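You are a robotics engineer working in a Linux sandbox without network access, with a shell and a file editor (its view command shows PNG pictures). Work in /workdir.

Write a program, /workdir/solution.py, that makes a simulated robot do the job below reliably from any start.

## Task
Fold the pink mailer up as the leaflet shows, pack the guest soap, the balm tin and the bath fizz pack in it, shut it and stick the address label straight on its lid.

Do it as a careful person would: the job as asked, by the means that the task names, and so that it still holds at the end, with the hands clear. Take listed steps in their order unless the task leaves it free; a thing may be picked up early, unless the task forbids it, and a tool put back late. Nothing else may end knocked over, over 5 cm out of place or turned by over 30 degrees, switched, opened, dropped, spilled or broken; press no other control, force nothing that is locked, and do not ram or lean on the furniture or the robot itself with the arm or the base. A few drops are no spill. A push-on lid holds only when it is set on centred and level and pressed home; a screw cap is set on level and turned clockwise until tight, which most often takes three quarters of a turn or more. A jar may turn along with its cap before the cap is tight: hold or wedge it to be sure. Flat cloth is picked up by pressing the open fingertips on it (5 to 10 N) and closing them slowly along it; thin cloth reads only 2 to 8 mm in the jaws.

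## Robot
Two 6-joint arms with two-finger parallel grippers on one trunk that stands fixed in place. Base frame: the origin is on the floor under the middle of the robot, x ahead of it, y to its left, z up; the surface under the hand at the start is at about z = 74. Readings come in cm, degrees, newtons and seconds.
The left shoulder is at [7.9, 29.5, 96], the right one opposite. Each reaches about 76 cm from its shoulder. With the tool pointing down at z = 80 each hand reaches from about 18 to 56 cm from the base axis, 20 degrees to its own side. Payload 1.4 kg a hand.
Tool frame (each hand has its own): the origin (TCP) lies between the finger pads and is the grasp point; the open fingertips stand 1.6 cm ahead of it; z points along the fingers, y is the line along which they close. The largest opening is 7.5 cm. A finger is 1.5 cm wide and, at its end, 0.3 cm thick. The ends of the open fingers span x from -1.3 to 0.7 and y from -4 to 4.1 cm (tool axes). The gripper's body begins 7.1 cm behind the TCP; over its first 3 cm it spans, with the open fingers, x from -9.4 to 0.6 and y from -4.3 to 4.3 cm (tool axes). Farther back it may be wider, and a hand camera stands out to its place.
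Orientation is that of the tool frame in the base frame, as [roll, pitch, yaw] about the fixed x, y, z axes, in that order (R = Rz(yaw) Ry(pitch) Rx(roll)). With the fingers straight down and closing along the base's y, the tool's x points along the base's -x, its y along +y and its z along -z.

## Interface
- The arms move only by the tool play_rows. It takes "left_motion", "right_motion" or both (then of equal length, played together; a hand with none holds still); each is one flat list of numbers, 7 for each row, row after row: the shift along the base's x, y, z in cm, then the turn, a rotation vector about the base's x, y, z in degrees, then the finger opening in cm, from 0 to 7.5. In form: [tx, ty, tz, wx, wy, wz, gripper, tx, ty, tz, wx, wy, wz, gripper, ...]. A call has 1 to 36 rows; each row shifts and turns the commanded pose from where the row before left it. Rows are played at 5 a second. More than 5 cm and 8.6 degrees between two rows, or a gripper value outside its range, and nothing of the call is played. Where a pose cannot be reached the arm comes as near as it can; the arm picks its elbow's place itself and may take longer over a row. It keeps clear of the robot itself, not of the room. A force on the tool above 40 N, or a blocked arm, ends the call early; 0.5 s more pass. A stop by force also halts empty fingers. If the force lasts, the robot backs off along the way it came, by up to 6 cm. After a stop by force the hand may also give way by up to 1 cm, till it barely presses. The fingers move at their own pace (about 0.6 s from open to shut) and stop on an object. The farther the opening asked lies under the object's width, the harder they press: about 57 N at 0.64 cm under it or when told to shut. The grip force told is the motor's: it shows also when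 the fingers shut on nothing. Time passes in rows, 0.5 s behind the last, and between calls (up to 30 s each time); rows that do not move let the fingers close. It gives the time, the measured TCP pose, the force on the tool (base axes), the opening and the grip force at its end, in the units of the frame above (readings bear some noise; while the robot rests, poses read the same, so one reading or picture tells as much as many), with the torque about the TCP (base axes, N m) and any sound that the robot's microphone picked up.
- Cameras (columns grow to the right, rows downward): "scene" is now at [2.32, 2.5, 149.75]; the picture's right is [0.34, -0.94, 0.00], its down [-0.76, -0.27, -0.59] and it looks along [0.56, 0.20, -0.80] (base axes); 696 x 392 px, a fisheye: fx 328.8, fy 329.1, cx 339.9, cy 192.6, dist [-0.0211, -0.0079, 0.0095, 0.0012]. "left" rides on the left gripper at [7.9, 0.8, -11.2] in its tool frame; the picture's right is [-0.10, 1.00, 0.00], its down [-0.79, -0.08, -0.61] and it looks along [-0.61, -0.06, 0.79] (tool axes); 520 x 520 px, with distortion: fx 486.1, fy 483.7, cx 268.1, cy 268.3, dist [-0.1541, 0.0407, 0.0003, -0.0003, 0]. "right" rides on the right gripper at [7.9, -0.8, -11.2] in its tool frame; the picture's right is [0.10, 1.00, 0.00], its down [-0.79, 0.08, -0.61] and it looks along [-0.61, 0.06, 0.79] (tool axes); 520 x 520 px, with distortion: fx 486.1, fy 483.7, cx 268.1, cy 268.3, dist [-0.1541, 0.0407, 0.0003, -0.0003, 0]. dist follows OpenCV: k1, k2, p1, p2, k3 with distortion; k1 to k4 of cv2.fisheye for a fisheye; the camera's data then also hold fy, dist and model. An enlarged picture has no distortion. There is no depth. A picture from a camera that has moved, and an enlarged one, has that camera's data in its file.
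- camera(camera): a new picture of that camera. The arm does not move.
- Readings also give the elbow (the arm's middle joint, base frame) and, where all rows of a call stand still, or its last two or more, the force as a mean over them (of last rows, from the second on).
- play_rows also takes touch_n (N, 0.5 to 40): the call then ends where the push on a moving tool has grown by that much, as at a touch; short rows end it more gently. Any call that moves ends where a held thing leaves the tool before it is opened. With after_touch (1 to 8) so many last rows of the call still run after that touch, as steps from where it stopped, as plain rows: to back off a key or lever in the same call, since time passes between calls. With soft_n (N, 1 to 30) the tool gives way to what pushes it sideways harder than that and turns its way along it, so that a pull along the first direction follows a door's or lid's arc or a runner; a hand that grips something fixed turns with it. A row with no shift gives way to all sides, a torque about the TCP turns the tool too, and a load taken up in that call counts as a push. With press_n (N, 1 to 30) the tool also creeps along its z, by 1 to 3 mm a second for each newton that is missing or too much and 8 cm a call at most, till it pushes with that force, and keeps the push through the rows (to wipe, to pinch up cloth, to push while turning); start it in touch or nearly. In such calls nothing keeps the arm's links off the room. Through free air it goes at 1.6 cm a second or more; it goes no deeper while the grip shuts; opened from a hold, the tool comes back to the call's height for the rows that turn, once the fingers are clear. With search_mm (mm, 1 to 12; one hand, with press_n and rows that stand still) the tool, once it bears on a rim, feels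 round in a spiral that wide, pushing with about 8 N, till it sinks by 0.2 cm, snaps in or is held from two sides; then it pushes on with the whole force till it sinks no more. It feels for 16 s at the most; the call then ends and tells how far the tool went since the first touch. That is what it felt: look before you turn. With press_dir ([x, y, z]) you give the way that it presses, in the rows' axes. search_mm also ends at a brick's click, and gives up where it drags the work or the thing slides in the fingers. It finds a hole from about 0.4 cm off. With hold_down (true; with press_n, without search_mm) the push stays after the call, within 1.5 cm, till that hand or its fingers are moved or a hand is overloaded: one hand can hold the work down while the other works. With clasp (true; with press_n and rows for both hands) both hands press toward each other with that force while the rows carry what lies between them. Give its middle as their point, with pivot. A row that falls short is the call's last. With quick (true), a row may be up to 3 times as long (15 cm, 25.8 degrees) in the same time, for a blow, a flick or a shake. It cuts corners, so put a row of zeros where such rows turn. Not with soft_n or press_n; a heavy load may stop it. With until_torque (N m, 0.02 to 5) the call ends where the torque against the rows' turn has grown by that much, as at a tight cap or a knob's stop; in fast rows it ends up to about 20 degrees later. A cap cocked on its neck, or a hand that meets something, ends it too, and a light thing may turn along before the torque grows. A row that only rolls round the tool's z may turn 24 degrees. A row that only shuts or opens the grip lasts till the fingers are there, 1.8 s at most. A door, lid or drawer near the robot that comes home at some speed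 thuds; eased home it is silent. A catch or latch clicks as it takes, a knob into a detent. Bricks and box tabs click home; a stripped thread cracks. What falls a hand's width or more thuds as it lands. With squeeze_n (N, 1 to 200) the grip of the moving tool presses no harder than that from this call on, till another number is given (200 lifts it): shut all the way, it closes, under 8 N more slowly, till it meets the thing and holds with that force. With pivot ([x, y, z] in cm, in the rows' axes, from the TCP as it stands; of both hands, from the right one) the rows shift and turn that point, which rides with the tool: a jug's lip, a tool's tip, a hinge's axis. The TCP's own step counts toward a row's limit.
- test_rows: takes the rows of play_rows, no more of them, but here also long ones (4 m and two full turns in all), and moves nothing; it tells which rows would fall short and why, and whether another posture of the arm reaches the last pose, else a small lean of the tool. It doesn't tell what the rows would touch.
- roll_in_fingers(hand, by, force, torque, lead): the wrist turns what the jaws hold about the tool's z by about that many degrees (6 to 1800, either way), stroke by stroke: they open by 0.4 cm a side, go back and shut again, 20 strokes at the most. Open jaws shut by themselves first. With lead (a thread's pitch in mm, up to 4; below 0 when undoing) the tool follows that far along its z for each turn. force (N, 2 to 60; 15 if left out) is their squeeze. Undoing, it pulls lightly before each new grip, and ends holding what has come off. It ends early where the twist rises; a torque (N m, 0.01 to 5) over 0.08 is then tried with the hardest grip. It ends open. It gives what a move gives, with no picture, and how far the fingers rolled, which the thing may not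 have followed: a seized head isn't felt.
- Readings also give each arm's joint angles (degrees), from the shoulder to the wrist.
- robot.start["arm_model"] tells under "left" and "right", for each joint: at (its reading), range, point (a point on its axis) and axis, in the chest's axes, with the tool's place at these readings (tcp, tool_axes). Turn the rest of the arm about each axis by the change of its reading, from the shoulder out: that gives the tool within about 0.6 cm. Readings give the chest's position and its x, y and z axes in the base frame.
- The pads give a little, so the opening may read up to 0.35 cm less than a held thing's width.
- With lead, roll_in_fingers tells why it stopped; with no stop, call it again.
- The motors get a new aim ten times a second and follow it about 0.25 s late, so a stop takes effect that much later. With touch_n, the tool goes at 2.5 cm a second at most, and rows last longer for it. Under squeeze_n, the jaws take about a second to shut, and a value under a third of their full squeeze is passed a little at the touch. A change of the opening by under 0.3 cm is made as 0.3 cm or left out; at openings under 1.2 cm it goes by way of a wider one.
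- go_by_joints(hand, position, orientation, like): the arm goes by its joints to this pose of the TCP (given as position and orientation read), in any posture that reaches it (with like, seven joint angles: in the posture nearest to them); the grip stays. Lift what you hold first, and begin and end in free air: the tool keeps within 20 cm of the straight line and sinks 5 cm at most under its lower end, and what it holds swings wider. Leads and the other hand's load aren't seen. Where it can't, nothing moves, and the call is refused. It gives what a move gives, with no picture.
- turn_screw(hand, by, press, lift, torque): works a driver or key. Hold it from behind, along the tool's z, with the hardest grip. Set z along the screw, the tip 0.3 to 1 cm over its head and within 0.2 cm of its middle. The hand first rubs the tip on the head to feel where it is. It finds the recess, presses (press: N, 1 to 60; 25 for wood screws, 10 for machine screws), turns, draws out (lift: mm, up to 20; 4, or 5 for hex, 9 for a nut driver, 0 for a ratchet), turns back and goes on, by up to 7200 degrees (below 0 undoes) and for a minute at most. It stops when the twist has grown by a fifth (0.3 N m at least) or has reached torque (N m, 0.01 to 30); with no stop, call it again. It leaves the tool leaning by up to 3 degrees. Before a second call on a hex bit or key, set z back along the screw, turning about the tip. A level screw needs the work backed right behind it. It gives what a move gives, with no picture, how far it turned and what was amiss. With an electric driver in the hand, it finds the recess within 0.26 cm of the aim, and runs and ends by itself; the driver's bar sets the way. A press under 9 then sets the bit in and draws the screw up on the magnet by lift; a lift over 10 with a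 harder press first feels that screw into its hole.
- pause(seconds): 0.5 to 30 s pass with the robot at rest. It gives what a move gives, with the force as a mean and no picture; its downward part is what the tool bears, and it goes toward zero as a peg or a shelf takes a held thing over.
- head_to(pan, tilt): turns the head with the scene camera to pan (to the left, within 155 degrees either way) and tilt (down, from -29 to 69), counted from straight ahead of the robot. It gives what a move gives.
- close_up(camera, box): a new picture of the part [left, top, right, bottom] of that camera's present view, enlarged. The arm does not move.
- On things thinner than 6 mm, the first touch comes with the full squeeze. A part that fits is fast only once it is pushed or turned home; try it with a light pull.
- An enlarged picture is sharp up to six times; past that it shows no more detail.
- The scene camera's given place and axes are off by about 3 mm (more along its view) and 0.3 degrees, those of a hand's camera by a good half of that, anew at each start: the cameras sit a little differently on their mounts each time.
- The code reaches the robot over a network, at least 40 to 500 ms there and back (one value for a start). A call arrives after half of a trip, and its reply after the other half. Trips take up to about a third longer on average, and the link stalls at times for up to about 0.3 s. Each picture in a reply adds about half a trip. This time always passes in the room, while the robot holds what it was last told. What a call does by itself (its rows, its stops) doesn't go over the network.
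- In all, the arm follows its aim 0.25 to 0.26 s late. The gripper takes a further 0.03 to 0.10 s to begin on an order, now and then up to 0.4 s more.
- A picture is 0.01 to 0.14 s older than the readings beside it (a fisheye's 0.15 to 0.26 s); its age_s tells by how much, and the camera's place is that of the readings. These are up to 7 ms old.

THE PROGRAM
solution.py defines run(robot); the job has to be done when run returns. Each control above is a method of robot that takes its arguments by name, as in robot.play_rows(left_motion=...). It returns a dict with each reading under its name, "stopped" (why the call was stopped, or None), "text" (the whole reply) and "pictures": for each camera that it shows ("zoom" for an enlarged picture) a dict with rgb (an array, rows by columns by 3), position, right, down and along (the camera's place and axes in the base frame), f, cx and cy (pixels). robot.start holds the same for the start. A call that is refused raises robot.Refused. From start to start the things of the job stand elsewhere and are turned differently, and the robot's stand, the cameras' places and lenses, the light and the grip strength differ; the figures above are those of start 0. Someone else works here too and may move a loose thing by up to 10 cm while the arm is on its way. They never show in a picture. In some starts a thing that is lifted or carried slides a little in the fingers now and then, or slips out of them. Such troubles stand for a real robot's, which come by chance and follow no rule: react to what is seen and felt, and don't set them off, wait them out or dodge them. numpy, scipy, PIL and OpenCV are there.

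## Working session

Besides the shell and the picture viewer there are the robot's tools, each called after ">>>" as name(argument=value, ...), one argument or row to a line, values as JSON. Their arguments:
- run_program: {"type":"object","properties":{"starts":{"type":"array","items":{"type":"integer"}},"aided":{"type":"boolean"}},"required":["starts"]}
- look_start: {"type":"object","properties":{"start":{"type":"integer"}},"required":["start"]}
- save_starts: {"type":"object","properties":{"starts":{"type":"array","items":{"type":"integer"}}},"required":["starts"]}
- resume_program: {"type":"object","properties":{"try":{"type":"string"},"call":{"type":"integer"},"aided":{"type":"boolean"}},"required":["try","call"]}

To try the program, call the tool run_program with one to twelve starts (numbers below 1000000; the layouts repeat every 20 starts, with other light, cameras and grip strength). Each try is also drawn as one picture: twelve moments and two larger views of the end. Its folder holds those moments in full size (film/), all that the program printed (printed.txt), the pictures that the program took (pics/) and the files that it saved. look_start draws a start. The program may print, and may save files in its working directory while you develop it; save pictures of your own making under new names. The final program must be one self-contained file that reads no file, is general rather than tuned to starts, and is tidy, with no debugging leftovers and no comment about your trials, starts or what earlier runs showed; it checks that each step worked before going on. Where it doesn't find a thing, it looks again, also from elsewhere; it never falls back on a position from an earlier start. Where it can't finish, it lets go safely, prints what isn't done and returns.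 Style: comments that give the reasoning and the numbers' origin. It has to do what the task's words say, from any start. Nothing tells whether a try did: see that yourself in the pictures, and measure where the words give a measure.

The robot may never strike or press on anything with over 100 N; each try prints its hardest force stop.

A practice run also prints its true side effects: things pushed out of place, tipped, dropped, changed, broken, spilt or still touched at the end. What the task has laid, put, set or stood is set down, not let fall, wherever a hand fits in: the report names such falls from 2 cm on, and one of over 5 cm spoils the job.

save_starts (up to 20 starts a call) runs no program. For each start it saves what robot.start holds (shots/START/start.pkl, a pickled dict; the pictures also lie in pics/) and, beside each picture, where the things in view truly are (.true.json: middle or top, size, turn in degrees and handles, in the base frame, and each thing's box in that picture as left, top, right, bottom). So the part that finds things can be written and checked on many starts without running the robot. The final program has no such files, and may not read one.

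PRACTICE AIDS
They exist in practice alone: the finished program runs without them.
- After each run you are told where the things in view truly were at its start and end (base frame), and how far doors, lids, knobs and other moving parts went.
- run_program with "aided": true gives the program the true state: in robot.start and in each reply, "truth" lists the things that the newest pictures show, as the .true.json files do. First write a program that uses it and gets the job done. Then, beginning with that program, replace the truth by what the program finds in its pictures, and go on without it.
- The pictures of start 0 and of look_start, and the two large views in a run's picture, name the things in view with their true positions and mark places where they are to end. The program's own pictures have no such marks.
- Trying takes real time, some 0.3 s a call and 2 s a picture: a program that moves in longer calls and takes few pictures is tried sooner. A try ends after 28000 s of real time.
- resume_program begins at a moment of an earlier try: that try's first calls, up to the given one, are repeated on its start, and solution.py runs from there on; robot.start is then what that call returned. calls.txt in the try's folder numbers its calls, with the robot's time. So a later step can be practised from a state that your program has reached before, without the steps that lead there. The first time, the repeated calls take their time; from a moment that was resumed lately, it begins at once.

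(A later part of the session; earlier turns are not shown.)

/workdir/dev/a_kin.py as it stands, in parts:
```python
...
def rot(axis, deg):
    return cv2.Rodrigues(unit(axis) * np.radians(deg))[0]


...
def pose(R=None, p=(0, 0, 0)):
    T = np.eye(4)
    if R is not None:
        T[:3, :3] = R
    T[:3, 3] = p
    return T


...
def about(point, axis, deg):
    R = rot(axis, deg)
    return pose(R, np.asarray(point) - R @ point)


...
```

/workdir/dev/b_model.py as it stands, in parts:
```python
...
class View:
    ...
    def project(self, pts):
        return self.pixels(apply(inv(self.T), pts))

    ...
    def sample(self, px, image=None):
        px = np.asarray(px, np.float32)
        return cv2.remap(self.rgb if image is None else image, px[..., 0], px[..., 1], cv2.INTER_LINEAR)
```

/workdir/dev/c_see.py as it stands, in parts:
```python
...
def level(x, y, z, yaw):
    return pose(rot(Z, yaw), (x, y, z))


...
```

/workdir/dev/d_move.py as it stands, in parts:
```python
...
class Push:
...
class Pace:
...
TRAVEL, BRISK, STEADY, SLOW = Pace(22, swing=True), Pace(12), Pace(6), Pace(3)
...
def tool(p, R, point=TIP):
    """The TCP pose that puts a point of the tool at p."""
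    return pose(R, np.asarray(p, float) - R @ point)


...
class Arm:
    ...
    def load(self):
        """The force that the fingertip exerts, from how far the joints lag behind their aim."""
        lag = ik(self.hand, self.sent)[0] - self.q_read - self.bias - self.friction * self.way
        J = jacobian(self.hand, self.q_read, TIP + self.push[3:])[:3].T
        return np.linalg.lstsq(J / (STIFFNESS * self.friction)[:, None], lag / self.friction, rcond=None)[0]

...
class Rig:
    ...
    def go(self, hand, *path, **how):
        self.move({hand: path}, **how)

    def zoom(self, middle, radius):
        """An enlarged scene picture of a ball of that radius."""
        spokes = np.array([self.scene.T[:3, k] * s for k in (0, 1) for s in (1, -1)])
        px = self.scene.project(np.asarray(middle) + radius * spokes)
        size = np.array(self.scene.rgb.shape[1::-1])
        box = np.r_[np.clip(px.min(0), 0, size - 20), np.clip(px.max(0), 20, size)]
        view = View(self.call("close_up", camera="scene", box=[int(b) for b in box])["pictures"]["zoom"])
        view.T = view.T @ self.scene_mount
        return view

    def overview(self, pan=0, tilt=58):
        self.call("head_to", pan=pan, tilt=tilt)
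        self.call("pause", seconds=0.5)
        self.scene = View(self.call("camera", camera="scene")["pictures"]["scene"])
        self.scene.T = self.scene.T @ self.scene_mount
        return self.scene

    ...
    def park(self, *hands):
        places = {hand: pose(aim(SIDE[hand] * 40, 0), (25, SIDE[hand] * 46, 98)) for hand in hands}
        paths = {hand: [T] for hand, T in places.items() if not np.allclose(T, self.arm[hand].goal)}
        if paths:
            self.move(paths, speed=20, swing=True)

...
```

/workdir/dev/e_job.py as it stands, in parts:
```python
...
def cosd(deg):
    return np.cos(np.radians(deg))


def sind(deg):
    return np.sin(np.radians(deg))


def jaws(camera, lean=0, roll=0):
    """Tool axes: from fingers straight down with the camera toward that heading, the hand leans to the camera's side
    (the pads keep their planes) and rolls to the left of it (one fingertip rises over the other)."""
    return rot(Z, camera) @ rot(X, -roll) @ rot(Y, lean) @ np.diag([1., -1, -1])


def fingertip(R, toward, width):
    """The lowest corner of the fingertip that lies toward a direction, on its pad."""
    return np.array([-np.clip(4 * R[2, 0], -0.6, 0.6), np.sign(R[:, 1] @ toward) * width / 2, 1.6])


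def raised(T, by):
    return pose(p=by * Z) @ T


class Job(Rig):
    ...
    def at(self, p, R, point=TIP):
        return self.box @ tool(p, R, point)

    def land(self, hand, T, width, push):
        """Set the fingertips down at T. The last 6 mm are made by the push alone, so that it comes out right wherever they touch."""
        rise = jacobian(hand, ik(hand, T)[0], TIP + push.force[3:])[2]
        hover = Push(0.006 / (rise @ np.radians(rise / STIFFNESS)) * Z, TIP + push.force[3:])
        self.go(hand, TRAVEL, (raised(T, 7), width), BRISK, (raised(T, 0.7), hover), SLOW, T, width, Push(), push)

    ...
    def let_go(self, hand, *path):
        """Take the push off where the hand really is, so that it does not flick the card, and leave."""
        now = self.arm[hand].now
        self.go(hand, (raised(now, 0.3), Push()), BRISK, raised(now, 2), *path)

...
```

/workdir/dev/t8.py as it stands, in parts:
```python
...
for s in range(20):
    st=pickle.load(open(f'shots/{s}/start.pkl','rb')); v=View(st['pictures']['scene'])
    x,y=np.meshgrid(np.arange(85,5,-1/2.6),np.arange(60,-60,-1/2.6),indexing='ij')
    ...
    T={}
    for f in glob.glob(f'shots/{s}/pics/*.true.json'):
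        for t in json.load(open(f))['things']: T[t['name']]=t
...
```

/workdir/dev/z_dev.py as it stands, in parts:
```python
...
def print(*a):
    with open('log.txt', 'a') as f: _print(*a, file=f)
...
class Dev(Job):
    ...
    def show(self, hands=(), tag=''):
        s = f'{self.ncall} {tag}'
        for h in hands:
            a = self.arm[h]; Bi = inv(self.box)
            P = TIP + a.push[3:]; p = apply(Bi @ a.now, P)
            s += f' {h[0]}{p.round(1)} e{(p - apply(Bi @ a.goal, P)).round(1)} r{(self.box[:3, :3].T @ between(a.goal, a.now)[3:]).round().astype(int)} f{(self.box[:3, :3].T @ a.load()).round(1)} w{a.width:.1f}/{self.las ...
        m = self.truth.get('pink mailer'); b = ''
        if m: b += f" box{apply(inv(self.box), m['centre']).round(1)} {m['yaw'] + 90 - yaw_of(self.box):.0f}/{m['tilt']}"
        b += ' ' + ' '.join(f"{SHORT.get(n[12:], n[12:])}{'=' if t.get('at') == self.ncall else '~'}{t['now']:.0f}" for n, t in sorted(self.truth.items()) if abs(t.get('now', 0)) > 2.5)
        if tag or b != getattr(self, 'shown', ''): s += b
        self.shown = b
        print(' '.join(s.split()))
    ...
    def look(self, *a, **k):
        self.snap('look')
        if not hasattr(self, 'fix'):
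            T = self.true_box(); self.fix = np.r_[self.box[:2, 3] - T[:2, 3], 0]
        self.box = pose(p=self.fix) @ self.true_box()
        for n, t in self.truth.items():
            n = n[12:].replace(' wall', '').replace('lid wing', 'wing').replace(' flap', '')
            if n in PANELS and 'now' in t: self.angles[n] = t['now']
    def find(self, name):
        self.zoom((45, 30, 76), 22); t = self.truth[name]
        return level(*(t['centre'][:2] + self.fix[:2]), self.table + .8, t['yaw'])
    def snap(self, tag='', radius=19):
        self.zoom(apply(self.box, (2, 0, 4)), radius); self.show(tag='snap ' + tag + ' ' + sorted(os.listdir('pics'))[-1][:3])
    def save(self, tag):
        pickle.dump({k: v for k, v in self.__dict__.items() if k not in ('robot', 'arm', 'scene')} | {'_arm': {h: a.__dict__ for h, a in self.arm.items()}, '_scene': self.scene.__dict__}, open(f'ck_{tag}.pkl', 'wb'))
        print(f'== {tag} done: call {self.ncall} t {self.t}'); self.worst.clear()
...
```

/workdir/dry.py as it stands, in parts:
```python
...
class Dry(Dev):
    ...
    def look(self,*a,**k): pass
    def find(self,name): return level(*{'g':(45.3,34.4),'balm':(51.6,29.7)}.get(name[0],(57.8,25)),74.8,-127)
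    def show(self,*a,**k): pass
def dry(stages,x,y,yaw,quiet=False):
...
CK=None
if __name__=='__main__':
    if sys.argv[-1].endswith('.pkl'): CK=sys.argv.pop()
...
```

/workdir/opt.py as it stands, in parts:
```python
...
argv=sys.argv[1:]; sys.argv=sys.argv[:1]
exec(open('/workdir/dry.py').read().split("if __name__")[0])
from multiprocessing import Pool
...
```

View /workdir/pics/m.png

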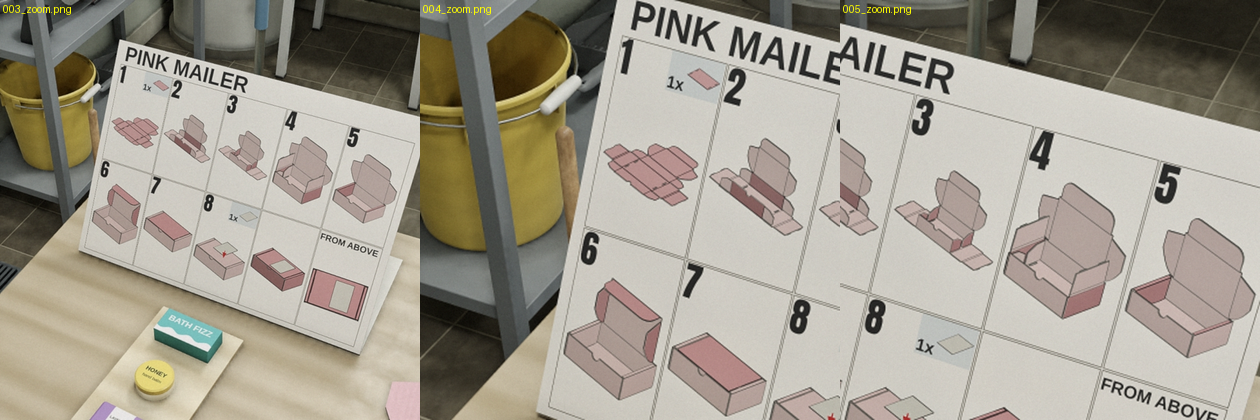

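```bash
cd /workdir && cat >> dev/e_job.py <<'E'

    def take_label(self):
        label = self.find("address label")
        self.label_grip = tool((-3, 0, 0), rot(Z, 22) @ np.c_[Y, Z, X])

        def held(u, z, pitch=35):
            return label @ pose(p=(u, 0, z)) @ about((-3, 0, 0), Y, pitch) @ self.label_grip

        self.go("right", TRAVEL, (held(-4, 2), 3.4), STEADY, held(-2, 0))
        self.go("right", SLOW, held(0, 0), rest=2)
        self.go("right", (held(0, 0.3), 1), 0, 0, 0)
        self.go("right", SLOW, held(0, 2))
        self.go("right", SLOW, held(0.7, 4))
        self.go("right", SLOW, held(0.7, 7))
        self.go("right", BRISK, held(0, 11))

    def stick_label(self):
        spot = self.box @ pose(p=(0.1, -1.5, 5.55))

        def held(rise, z=0, pitch=35):
            return spot @ pose(p=(7.5 - 7.5 * cosd(rise), 0, 7.5 * sind(rise) + z)) @ about((-3, 0, 0), Y, pitch) @ self.label_grip

        self.go("right", Pace(15, swing=True), held(35, 6))
        self.go("right", STEADY, held(35, 1))
        self.go("right", SLOW, held(35), held(25))
        self.go("right", SLOW, held(15), held(4))
E
python3 - <<'E'
s=open('dev/z_dev.py').read()
s=s.replace('''    def find(self, name):
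''','''    def find(self, name):
        if 'label' in name:
            self.overview(-25, 55); t = self.truth[name]
            return level(*(t['centre'][:2] + self.fix[:2]), self.table + 7.5, t['yaw'] + 90)
''')
s=s.replace('''        if tag or b != getattr''','''        t = self.truth.get('address label')
        if t and t['at'] == self.ncall and hasattr(self, 'label_grip'): b += f" label{t['centre']} {t['yaw'] + 90}/{t['tilt']} {t['foot_top_z']}"
        if tag or b != getattr''')
open('dev/z_dev.py','w').write(s)
s=open('dry.py').read()
s=s.replace("def find(self,name): return level(","def find(self,name): return level(50.7,-42.9,81.5,12) if 'label' in name else level(")
open('dry.py','w').write(s)
E
./B "x_park x_v:zoom take_label stick_label" 093_start11/ck_close.pkl
```

```text
(40.2, -1, 3) x_park t=613 
   x_v:zoom t=613 
   take_label t=626 stuff=-1.8[1, 0]@287
   stick_label t=636 card=0.5[3, 1]@297
resume at call 285
```

>>> resume_program(
  try="093_start11",
  call=285,
  aided=true,
)

```text
start 11: the program ran to its end; ended at 639 s after 28 calls; force stops 0; side effects: gift label is still touched; picture: runs/094_start11/film.png
truly, at the start (base frame, cm): pink mailer middle [33.3, 1.5, 74.1], turned -95.0 degrees; guest soap middle [45.3, 34.4, 75.9], turned -127.0 degrees; pink mailer inside top [33.7, 1.5, 74.3], turned -95.0 degrees; balm tin middle [51.6, 29.7, 75.8], turned -127.0 degrees; bath fizz pack middle [57.8, 25.0, 76.0], turned -127.0 degrees; address label middle [50.7, -42.9, 81.5], turned -78.0 degrees; pink mailer right outer wall middle [32.3, -9.9, 74.1], turned to -0.0 degrees (shut 90.0, open 0.0); pink mailer right wall top middle [32.1, -12.9, 74.1], turned to 0.0 degrees (shut 90.0, open 0.0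); pink mailer right inner wall middle [31.8, -15.8, 74.1], turned to 0.0 degrees (shut 90.0, open 0.0); pink mailer right front ear middle [24.2, -8.7, 74.1], turned to -0.0 degrees (shut 90.0, open 0.0); pink mailer right back ear middle [40.5, -10.1, 74.1], turned to 0.0 degrees (shut 90.0, open 0.0); pink mailer front wall middle [25.1, 2.3, 74.1], turned to -0.0 degrees (shut 90.0, open 0.0); pink mailer back wall middle [41.6, 0.8, 74.1], turned to -0.0 degrees (shut 90.0, open 0.0); pink mailer right lid wing middle [49.0, -9.5, 74.1], turned to 0.0 degrees (shut 90.0, open 0.0); pink mailer lid middle [49.7, 0.1, 74.1], turned to -0.0 degrees (shut 90.0, open 0.0); pink mailer left outer wall middle [34.3, 13.0, 74.1], turned to -0.0 degrees (shut 90.0, open 0.0)
truly, at the end (base frame, cm): pink mailer middle [45.0, -3.3, 74.1], turned -89.0 degrees; address label middle [45.3, -5.1, 80.2], turned -90.0 degrees; pink mailer lid middle [45.1, -3.3, 79.2], turned to 91.1 degrees (shut 90.0, open 0.0); pink mailer tuck flap middle [39.7, -3.4, 76.7], turned to 88.4 degrees (shut 90.0, open 0.0); pink mailer front wall middle [39.4, -3.4, 76.8], turned to 89.2 degrees (shut 90.0, open 0.0); pink mailer right wall top middle [45.1, -11.9, 79.5], turned to 82.8 degrees (shut 90.0, open 0.0); pink mailer right front ear middle [41.9, -11.9, 76.7], turned to 89.5 degrees (shut 90.0, open 0.0); pink mailer right lid wing middle [45.1, -11.1, 77.3], turned to 88.8 degrees (shut 90.0, open 0.0); pink mailer right inner wall middle [45.1, -11.5, 76.9], turned to 96.4 degrees (shut 90.0, open 0.0); pink mailer right outer wall middle [45.1, -12.2, 76.8], turned to 89.5 degrees (shut 90.0, open 0.0); pink mailer back wall middle [50.6, -3.3, 76.8], turned to 91.3 degrees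 (shut 90.0, open 0.0); pink mailer left lid wing middle [45.0, 4.4, 77.3], turned to 88.8 degrees (shut 90.0, open 0.0); pink mailer left wall top middle [45.0, 5.2, 79.5], turned to 81.3 degrees (shut 90.0, open 0.0); pink mailer left front ear middle [41.7, 5.1, 76.7], turned to 89.5 degrees (shut 90.0, open 0.0); pink mailer left inner wall middle [45.0, 4.8, 77.0], turned to 97.8 degrees (shut 90.0, open 0.0); pink mailer left outer wall middle [45.0, 5.5, 76.8], turned to 89.5 degrees (shut 90.0, open 0.0)
truly, parts that move: pink mailer right outer wall turns from 90 (shut) to 0 (open) degrees: -0 at the start, -0 to 89.5 on the way, 89.5 at the end; pink mailer right wall top turns from 90 (shut) to 0 (open) degrees: 0 at the start, 0 to 82.8 on the way, 82.8 at the end; pink mailer right inner wall turns from 90 (shut) to 0 (open) degrees: 0 at the start, 0 to 96.4 on the way, 96.4 at the end; pink mailer right front ear turns from 90 (shut) to 0 (open) degrees: -0 at the start, -0 to 89.5 on the way, 89.5 at the end; pink mailer right back ear turns from 90 (shut) to 0 (open) degrees: 0 at the start, 0 to 0 on the way, 0 at the end; pink mailer front wall turns from 90 (shut) to 0 (open) degrees: -0 at the start, -0 to 89.4 on the way, 89.2 at the end; pink mailer back wall turns from 90 (shut) to 0 (open) degrees: -0 at the start, -0 to 91.5 on the way, 91.3 at the end; pink mailer right lid wing turns from 90 (shut) to 0 (open) degrees: 0 at the start, 0 to 88.8 on the way, 88.8 at the end
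```

```bash
cd /workdir && ./L 12 4 300 24 '[BF]|[LR]([BF]e|[iotw])'
```

```text
runs/094_start11
287 l[-18.9 49.4 22.3] e[-0.3 0. -0.1] f[ 0.3 -0.4 2.3] w4.4/0 box[ 0.4 -0.4 0.1] 0/0 Lid~91 tuck flap~88
288 snap look 354 box[ 0.4 -0.4 0.1] 0/0 Lid~91 tuck flap~88
== x_park done: call 288 t 612.9
293 r[ 2. -39.6 10.5] e[ 0.1 -0. -0.2] f[-1.3 -0.3 1.2] w3.4/0 box[ 0.4 -0.4 0.1] 0/0 Lid=91 tuck flap=88 label[50.7, -42.9, 81.5] 12.0/0 [81.4, 81.6]
295 r[ 4. -39.3 10.7] e[ 0.1 -0.1 0. ] f[-0.3 -0.2 0.5] w3.4/0
297 r[ 4.2 -39.3 11.4] e[ 0.3 -0. 0.4] f[-0.7 -0.2 -0.5] w0.0/55 box[ 0.4 -0.4 0.1] 0/0 Lid=91 tuck flap=88 label[51.0, -42.9, 82.4] 11.0/1 [81.5, 83.3]
299 r[ 4.1 -39.1 12.6] e[ 0.2 0.1 -0.1] f[-1.3 -0.5 0.3] w0.0/55 box[ 0.4 -0.4 0.1] 0/0 Lid=91 tuck flap=88 label[50.7, -42.7, 83.0] 11.0/17 [81.5, 84.5]
301 r[ 4.7 -39.1 14.5] e[ 0.1 -0. -0.2] f[-0.4 -0. 0.1] w0.0/55 box[ 0.4 -0.4 0.1] 0/0 Lid=91 tuck flap=88 label[50.9, -42.9, 84.0] 11.0/32 [81.5, 86.4]
303 r[ 4.7 -39.1 17.5] e[ 0.1 -0. -0.2] f[-0.5 -0.1 0.3] w0.0/56 box[ 0.4 -0.4 0.1] 0/0 Lid=91 tuck flap=88 label[50.5, -43.0, 86.5] 11.0/41 [83.6, 89.4]
305 r[ 4. -39.3 21.8] e[ 0.2 -0. 0.1] f[-0.9 -0.2 0.5] w0.0/55 box[ 0.4 -0.4 0.1] 0/0 Lid=91 tuck flap=88 label[49.9, -43.2, 90.8] 11.0/43 [87.9, 93.8]
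== take_label done: call 305 t 629.0
307 r[ 0.5 -0.7 19.3] e[0. 0.2 0.2] f[-3.2 -2.7 2.4] w0.0/55 box[ 0.4 -0.4 0.1] 0/0 Lid=91 tuck flap=88 label[45.6, -4.7, 88.2] 1.0/40 [85.3, 91.1]
309 r[ 0.4 -0.8 13.9] e[-0. 0.1 -0.2] f[-3.5 -2.8 2.3] w0.0/55 box[ 0.4 -0.4 0.1] 0/0 Lid=91 tuck flap=88 label[45.5, -4.8, 82.6] 1.0/42 [79.6, 85.6]
311 r[-0.1 -1.1 11.7] e[ 0.1 -0.2 -0.3] f[0.1 0.6 0.3] w0.0/55 box[ 0.4 -0.4 0.1] 0/0 Lid=91 tuck flap=88 label[45.7, -5.2, 81.5] 0.0/23 [79.6, 83.3]
313 r[-0.7 -1. 9.5] e[ 0.2 -0.1 0.2] f[-0.5 -0. 0.3] w0.0/55 box[ 0.4 -0.3 0.1] 0/0 Lid=91 tuck flap=88 label[45.3, -5.1, 80.2] 0.0/3 [79.3, 81.1]
== stick_label done: call 313 t 638.5
```

View /workdir/pics/m.png

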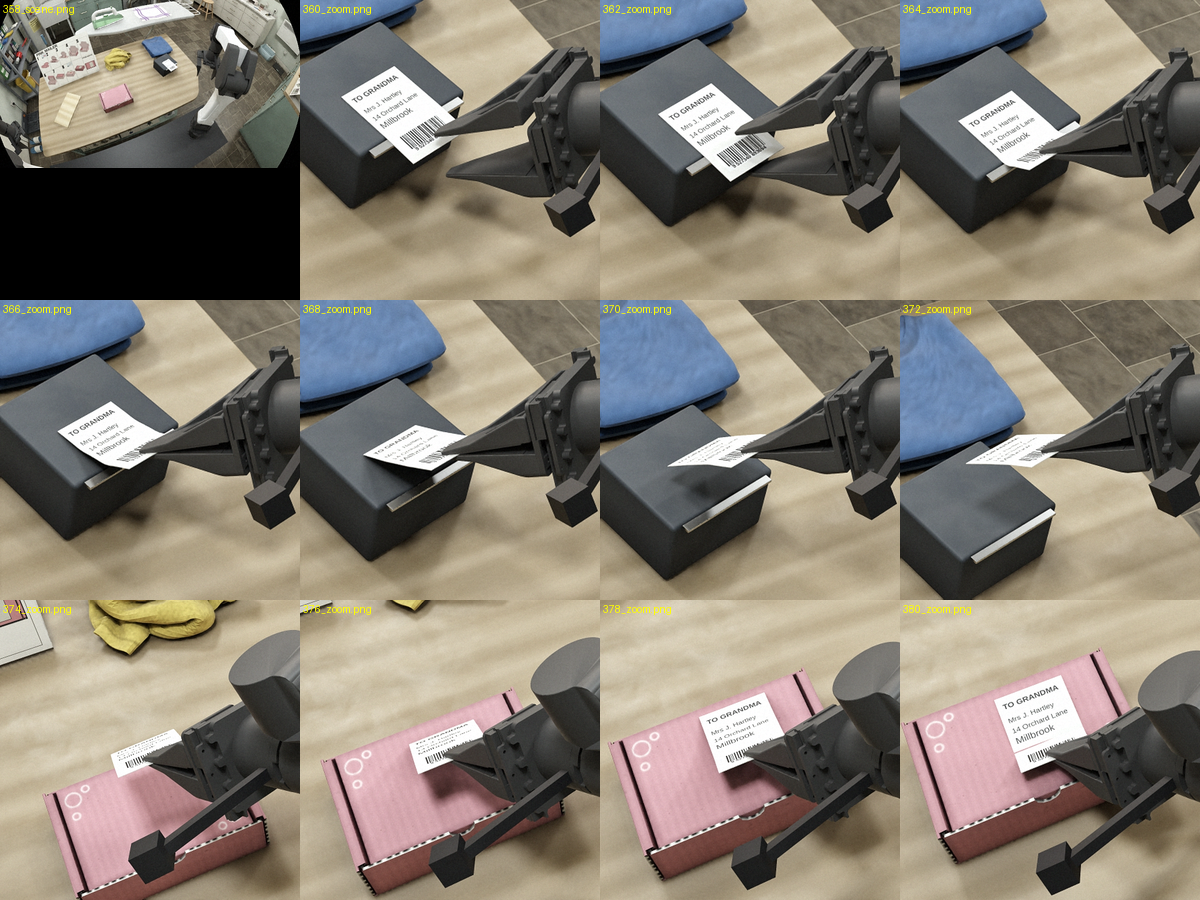

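```bash
cd /workdir && cat >> dev/e_job.py <<'E'

    def press_label(self):
        R, arm = jaws(100, 45), self.arm["right"]
        point = fingertip(R, X, 0)

        def press(u, v):
            self.land("left", self.at((u, v, 5.4), R, point), 2, Push(-8 * Z, point))

        press(2.3, -1.5)
        self.go("right", SLOW, (raised(arm.goal, 0.3), 1.4), 1.4)
        self.go("right", SLOW, pose(p=-1.2 * self.box[:3, 0]) @ arm.goal)
        self.go("right", SLOW, pose(p=-2.5 * self.box[:3, 0]) @ arm.goal)
        self.go("right", BRISK, raised(arm.goal, 6))
        self.park("right")
        self.let_go("left")
        press(-2.2, -1.5)
        self.let_go("left", raised(self.arm["left"].now, 8))
        self.park("left")
        self.look()
E
./B "x_v:zoom press_label x_q x_wait:1:10 x_peek:right:0:-1.5:5:70:40:26" 094_start11/ck_stick_label.pkl
```

```text
(40.2, -1, 3) x_v:zoom t=638 
   press_label t=670 cmd hands=-1.0[3, 0]@316 card=0.3[3, 1]@316 joint=8.7[5]@317
   x_q t=670 
   x_wait:1:10 t=670 
   x_peek:right:0:-1.5:5:70:40:26 t=675 stuff=0.5[1, 0]@325
resume at call 313
```

>>> resume_program(
  try="094_start11",
  call=313,
  aided=true,
)

```text
start 11: the program ran to its end; ended at 687 s after 25 calls; force stops 0; side effects: none; picture: runs/095_start11/film.png
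truly, at the start (base frame, cm): pink mailer middle [33.3, 1.5, 74.1], turned -95.0 degrees; guest soap middle [45.3, 34.4, 75.9], turned -127.0 degrees; pink mailer inside top [33.7, 1.5, 74.3], turned -95.0 degrees; balm tin middle [51.6, 29.7, 75.8], turned -127.0 degrees; bath fizz pack middle [57.8, 25.0, 76.0], turned -127.0 degrees; address label middle [50.7, -42.9, 81.5], turned -78.0 degrees; pink mailer right outer wall middle [32.3, -9.9, 74.1], turned to -0.0 degrees (shut 90.0, open 0.0); pink mailer right wall top middle [32.1, -12.9, 74.1], turned to 0.0 degrees (shut 90.0, open 0.0); pink mailer right inner wall middle [31.8, -15.8, 74.1], turned to 0.0 degrees (shut 90.0, open 0.0); pink mailer right front ear middle [24.2, -8.7, 74.1], turned to -0.0 degrees (shut 90.0, open 0.0); pink mailer right back ear middle [40.5, -10.1, 74.1], turned to 0.0 degrees (shut 90.0, open 0.0); pink mailer front wall middle [25.1, 2.3, 74.1], turned to -0.0 degrees (shut 90.0, open 0.0); pink mailer back wall middle [41.6, 0.8, 74.1], turned to -0.0 degrees (shut 90.0, open 0.0); pink mailer right lid wing middle [49.0, -9.5, 74.1], turned to 0.0 degrees (shut 90.0, open 0.0); pink mailer lid middle [49.7, 0.1, 74.1], turned to -0.0 degrees (shut 90.0, open 0.0); pink mailer left outer wall middle [34.3, 13.0, 74.1], turned to -0.0 degrees (shut 90.0, open 0.0)
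truly, at the end (base frame, cm): pink mailer middle [45.1, -3.4, 74.1], turned -89.0 degrees; address label middle [45.1, -5.1, 79.5], turned -90.0 degrees; pink mailer right front ear middle [41.9, -11.9, 76.7], turned to 89.5 degrees (shut 90.0, open 0.0); pink mailer right wall top middle [45.2, -11.9, 79.5], turned to 82.8 degrees (shut 90.0, open 0.0); pink mailer right outer wall middle [45.2, -12.2, 76.8], turned to 89.5 degrees (shut 90.0, open 0.0); pink mailer right inner wall middle [45.2, -11.5, 76.9], turned to 96.4 degrees (shut 90.0, open 0.0); pink mailer right lid wing middle [45.2, -11.1, 77.3], turned to 88.8 degrees (shut 90.0, open 0.0); pink mailer tuck flap middle [39.7, -3.4, 76.7], turned to 88.4 degrees (shut 90.0, open 0.0); pink mailer front wall middle [39.4, -3.4, 76.8], turned to 89.2 degrees (shut 90.0, open 0.0); pink mailer lid middle [45.1, -3.4, 79.2], turned to 91.2 degrees (shut 90.0, open 0.0); pink mailer back wall middle [50.7, -3.3, 76.8], turned to 91.2 degrees (shut 90.0, open 0.0); pink mailer left lid wing middle [45.0, 4.4, 77.3], turned to 88.8 degrees (shut 90.0, open 0.0); pink mailer left inner wall middle [45.0, 4.8, 77.0], turned to 97.8 degrees (shut 90.0, open 0.0); pink mailer left front ear middle [41.8, 5.1, 76.7], turned to 89.5 degrees (shut 90.0, open 0.0); pink mailer left wall top middle [45.0, 5.2, 79.5], turned to 81.3 degrees (shut 90.0, open 0.0); pink mailer left outer wall middle [45.0, 5.5, 76.8], turned to 89.5 degrees (shut 90.0, open 0.0)
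truly, parts that move: pink mailer right outer wall turns from 90 (shut) to 0 (open) degrees: -0 at the start, -0 to 89.5 on the way, 89.5 at the end; pink mailer right wall top turns from 90 (shut) to 0 (open) degrees: 0 at the start, 0 to 82.8 on the way, 82.8 at the end; pink mailer right inner wall turns from 90 (shut) to 0 (open) degrees: 0 at the start, 0 to 96.4 on the way, 96.4 at the end; pink mailer right front ear turns from 90 (shut) to 0 (open) degrees: -0 at the start, -0 to 89.5 on the way, 89.5 at the end; pink mailer right back ear turns from 90 (shut) to 0 (open) degrees: 0 at the start, 0 to 0 on the way, 0 at the end; pink mailer front wall turns from 90 (shut) to 0 (open) degrees: -0 at the start, -0 to 89.2 on the way, 89.2 at the end; pink mailer back wall turns from 90 (shut) to 0 (open) degrees: -0 at the start, -0 to 91.3 on the way, 91.2 at the end; pink mailer right lid wing turns from 90 (shut) to 0 (open) degrees: 0 at the start, 0 to 88.8 on the way, 88.8 at the end
```

```bash
cd /workdir && ./L 13 5 260 24 '[BF]|[LR]([BF]e|[iotw])'
```

```text
runs/095_start11
315 l[ 1.9 -1.6 5.5] e[-0.4 -0.1 0.1] f[ 0.2 0.9 -6.8] w2.2/0 box[ 0.5 -0.3 0.1] -1/0 Lid=91 tuck flap=88 label[45.3, -5.0, 80.2] 0.0/2 [79.3, 81.1]
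317 r[-0.7 -1. 9.6] e[ 0.2 -0.1 -0. ] f[-2.9 -1.8 1.5] w1.4/0 box[ 0.5 -0.4 0.1] 0/0 Lid=91 tuck flap=88 label[45.2, -5.1, 79.9] 0.0/2 [79.3, 80.5]
319 r[-2. -1. 9.6] e[ 0.1 -0. -0. ] f[-1.7 -1. 1.3] w1.4/0 box[ 0.5 -0.4 0.1] 0/0 Lid=91 tuck flap=88 label[45.1, -5.1, 79.6] 0.0/2 [79.3, 79.9]
321 r[-4.5 -1. 9.4] e[ 0.1 -0.1 -0.2] f[-1.7 -1. 1.4] w1.4/0 box[ 0.5 -0.4 0.1] 0/0 Lid=91 tuck flap=88 label[45.1, -5.1, 79.5] 0.0/2 [79.3, 79.6]
323 r[-4.1 -0.7 16.5] e[0.5 0.2 0.9] f[-4.5 -3.1 2. ] w1.4/0
325 r[-18.2 -39.3 22.7] e[0.1 0.1 0.3] f[-0.2 -0.4 0.6] w1.4/0 box[ 0.5 -0.4 0.1] 0/0 Lid=91 tuck flap~88 label[45.1, -5.1, 79.5] 0.0/2 [79.3, 79.6]
327 l[ 1.6 -2. 7.3] e[-0.3 0.1 -0.6] f[-1. 1.6 1.6] w2.2/0 box[ 0.5 -0.4 0.1] 0/0 Lid=91 tuck flap=88 label[45.1, -5.1, 79.5] 0.0/2 [79.3, 79.6]
329 l[-2.4 -1.7 5.4] e[-0.2 -0.2 -0. ] f[-0.3 1.7 -5.9] w2.2/0
331 l[-2.4 -2.2 13.6] e[ 0. -0.1 -0.2] f[-0.4 1. 1.1] w2.2/0
333 l[-18.8 49.4 22.4] e[-0.1 0. -0.1] f[ 0.1 -0.2 1.2] w2.2/0 box[ 0.5 -0.4 0.1] 0/0 Lid~91 tuck flap~88 label[45.1, -5.1, 79.5] 0.0/2 [79.3, 79.6]
334 snap look 403 box[ 0.5 -0.4 0.1] 0/0 Lid~91 tuck flap~88 label[45.1, -5.1, 79.5] 0.0/2 [79.3, 79.6]
== press_label done: call 334 t 670.6
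336 snap wait 406 box[ 0.4 -0.4 0.1] 0/0 Lid~91 tuck flap~88 label[45.1, -5.1, 79.5] 0.0/2 [79.3, 79.6]
== x_wait_1_10 done: call 336 t 681.4
== x_peek_right_0_-1.5_5_70_40_26 done: call 338 t 686.5
```

View /workdir/pics/m.png

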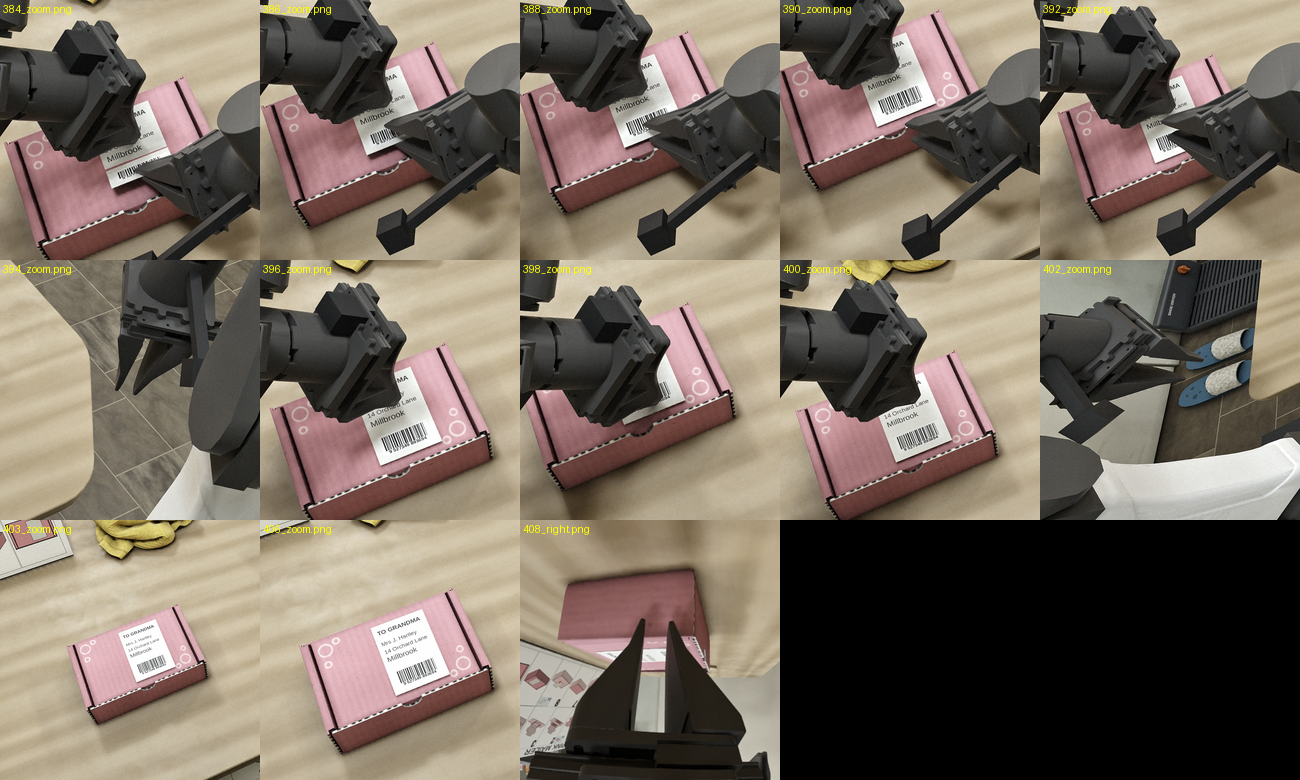

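```bash
cd /workdir
cat dev/c_see.py; python3 -c "
from PIL import Image
print(Image.open('pics/ortho.png').size)"
```

```text
def pinkness(rgb):
    return (rgb[..., 0] + rgb[..., 2] - 2 * rgb[..., 1]) / (rgb.sum(-1) + 30)


def flat_mask(scale, size, turn=0.0):
    """The flat blank seen from above: rows run along x, columns along y, the base's middle in the centre."""
    mask = np.zeros((size, size), np.uint8)
    for panel in PANELS.values():
        pts = np.array(panel[3]) @ rot(Z, turn)[:2, :2].T
        cv2.fillPoly(mask, [np.round(16 * (pts[:, ::-1] * scale + size // 2)).astype(np.int32)], 1, shift=4)
    return mask


def flat_outline():
    scale, size = 40, 2400
    mask = flat_mask(scale, size)
    c = max(cv2.findContours(mask, cv2.RETR_EXTERNAL, cv2.CHAIN_APPROX_NONE)[0], key=len)[:, 0, ::-1].astype(float)
    t = np.roll(c, -5, 0) - np.roll(c, 5, 0)
    n = (np.c_[t[:, 1], -t[:, 0]] / (np.linalg.norm(t, axis=1)[:, None] + 1e-9))[::12]
    c = c[::12]
    free = mask[tuple((c + 0.6 * scale * n).astype(int).T)] == 0
    return np.c_[(c[free] - size // 2) / scale, np.full(free.sum(), CARD)], np.c_[n[free], np.zeros(free.sum())]


OUTLINE, OUTWARD = flat_outline()


def nudge(x):
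    return pose(from_rotvec(x[3:6]), x[:3])


def level(x, y, z, yaw):
    return pose(rot(Z, yaw), (x, y, z))


def yaw_of(T):
    return np.degrees(np.arctan2(T[1, 0], T[0, 0]))


def search_blank(view, table):
    scale, size = 2, 121
    x, y = np.meshgrid(np.arange(-20, 100, 1 / scale), np.arange(-70, 70, 1 / scale), indexing="ij")
    rgb = cv2.GaussianBlur(view.sample(view.project(np.stack([x, y, np.full_like(x, table)], -1))), (0, 0), 0.8)
    p = pinkness(rgb)
    lit = rgb.mean(-1) > 90
    wood = np.percentile(p[lit & (x > 20) & (x < 65) & (abs(y) < 45)], 35)
    seen = ((p > wood + 0.05) & lit).astype(np.float32) - ((p < wood + 0.03) & lit)
    best = (-1,)
    for yaw in range(-180, 180, 3):
        mask = flat_mask(scale, size, yaw)
        template = 1.5 * mask.astype(np.float32) - 0.5 * cv2.dilate(mask, np.ones((9, 9))).astype(np.float32)
        _, score, _, (col, row) = cv2.minMaxLoc(cv2.matchTemplate(seen, template, cv2.TM_CCORR))
        at = row + size // 2, col + size // 2
        best = max(best, (score / abs(template).sum(), x[at], y[at], table, yaw))
    return level(*best[1:]) if best[0] > 0.35 else None


class Sighting:
    """The flat blank's outline matched in one picture; blank is its pose in the camera's frame."""

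    def __init__(self, view, blank, reaches):
        self.view, self.blank = view, blank
        rgb = view.rgb
        pink = cv2.GaussianBlur(rgb[..., 0] + rgb[..., 2] - 2 * rgb[..., 1], (0, 0), 1.2)
        box = np.ones((9, 9))
        dark = (rgb.mean(-1) < 0.5 * np.percentile(rgb.mean(-1), 80)).astype(np.uint8)
        hidden = cv2.dilate(cv2.morphologyEx(dark, cv2.MORPH_OPEN, box), box).astype(np.float32)
        x = np.zeros(6)
        for reach in reaches:
            p, along, out = (view.pixels(apply(self.blank, OUTLINE + 0.05 * d)) for d in (0, np.cross(Z, OUTWARD), OUTWARD))
            n = (along - p)[:, ::-1] * (-1, 1)
            n *= (np.sign(((out - p) * n).sum(1)) / (np.linalg.norm(n, axis=1) + 1e-9))[:, None]
            steps = np.linspace(-reach, reach, max(41, 2 * reach + 1))
            line = p[:, None] + steps[:, None] * n[:, None]
            if reach > 5:
                edge = -np.gradient(view.sample(line, pink), steps, axis=1)
            else:
                slope = np.gradient(view.sample(line), steps, axis=1)
                edge = np.linalg.norm(slope, axis=-1) * (slope[..., 2] < 0)
            clear = view.inside(line, 4) & (view.sample(line, hidden) < 0.1)
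            edge *= clear
            k = edge.argmax(1)
            visible = clear[:, len(steps) // 2]
            ok = (edge.max(1) > 3) & view.inside(p) & (k > 0) & (k < len(steps) - 1)
            self.points, self.normals, self.found = OUTLINE[ok], n[ok], line[ok, k[ok]]
            fit = least_squares(lambda x: np.r_[self.misfit(blank @ nudge(x)), x / (2, 2, 2, 4, 4, 4)], x, loss="cauchy", f_scale=reach / 6)
            x, self.blank = fit.x, blank @ nudge(fit.x)
        hits = (abs(self.misfit(self.blank)) < 1.5).sum()
        self.good = hits > 70 and hits > 0.7 * visible.sum()
        self.information = fit.jac.T @ fit.jac

    def misfit(self, blank):
        return ((self.view.pixels(apply(blank, self.points)) - self.found) * self.normals).sum(1)
(1150, 1125)
```

View /workdir/pics/ortho.png

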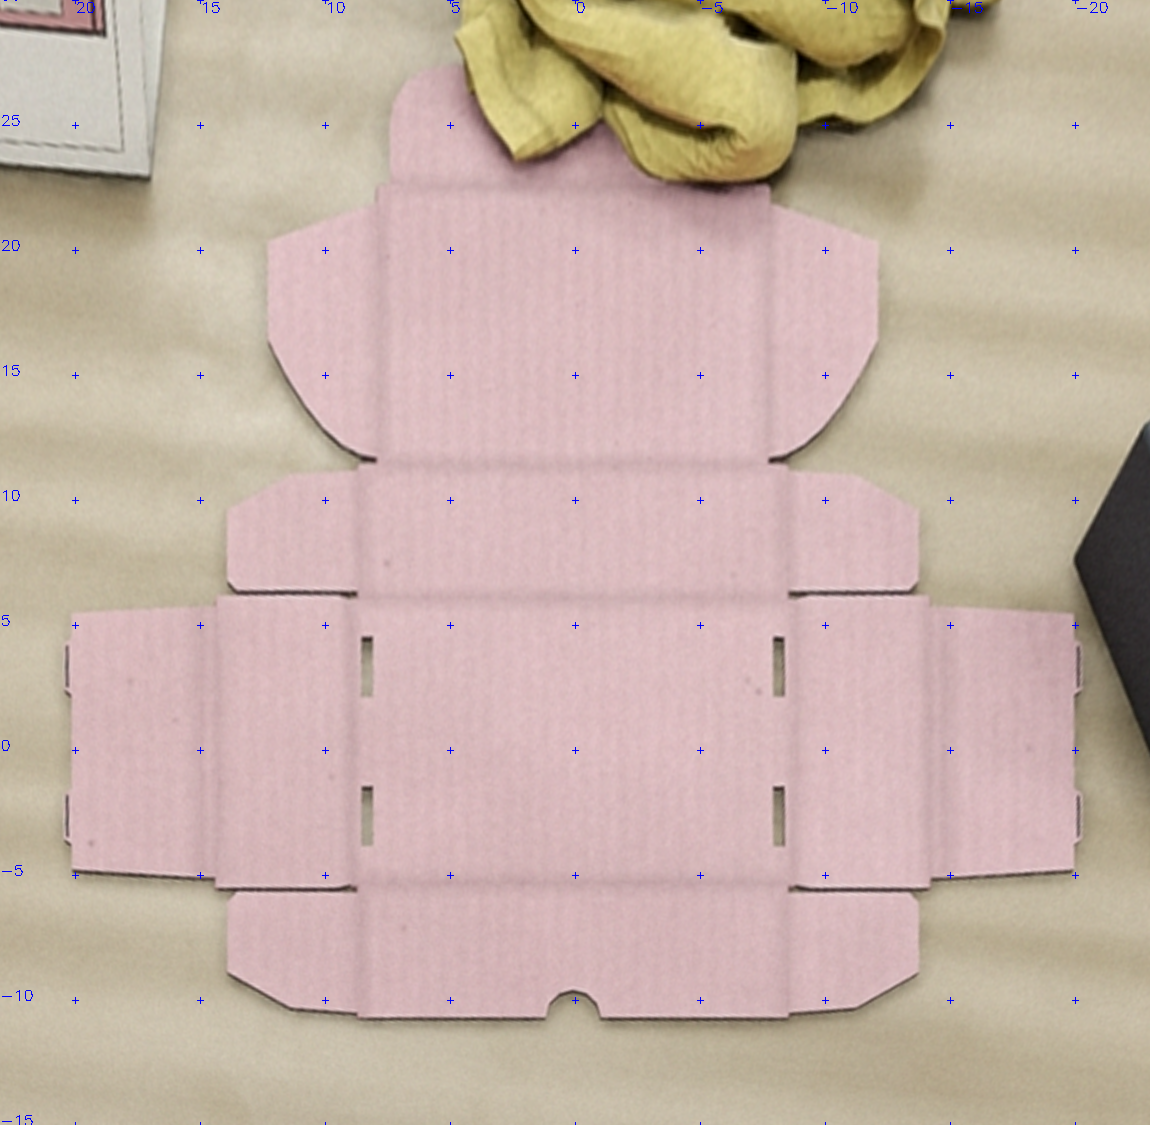

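```bash
cd /workdir && cat > /tmp/orth.py <<'E'
import sys; sys.argv=['x']; exec(open('/workdir/dry.py').read().split("if __name__")[0])
tiles=[]; names={}
for s in range(20):
    st=pickle.load(open(f'shots/{s}/start.pkl','rb')); v=View(st['pictures']['scene'])
    x,y=np.meshgrid(np.arange(90,5,-1/2.1),np.arange(70,-70,-1/2.1),indexing='ij')
    im=np.ascontiguousarray(v.sample(v.project(np.stack([x,y,np.full_like(x,74)],-1))).astype(np.uint8))
    for gx in range(20,90,10):
        for gy in range(-60,61,20): cv2.circle(im,(int((70-gy)*2.1),int((90-gx)*2.1)),1+(gx==40 and gy==0),(0,0,255),-1)
    cv2.putText(im,str(s),(3,15),0,.55,(255,255,0),2); tiles.append(im)
    for f in glob.glob(f'shots/{s}/pics/*.true.json'):
        d=json.load(open(f)); d=d if isinstance(d,list) else d.get('things',d)
        for t in d:
            if 'pink' not in t['name']: names.setdefault(t['name'],set()).add(s)
print({k:len(v) for k,v in names.items()})
from PIL import Image
Image.fromarray(np.vstack([np.hstack(tiles[k:k+5]) for k in range(0,20,5)])).save('pics/m.png')
E
python3 /tmp/orth.py
```

```text
{'guest soap': 20, 'balm tin': 20, 'bath fizz pack': 20, 'address label': 17, 'gift board': 10, 'label feeder': 4}
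```

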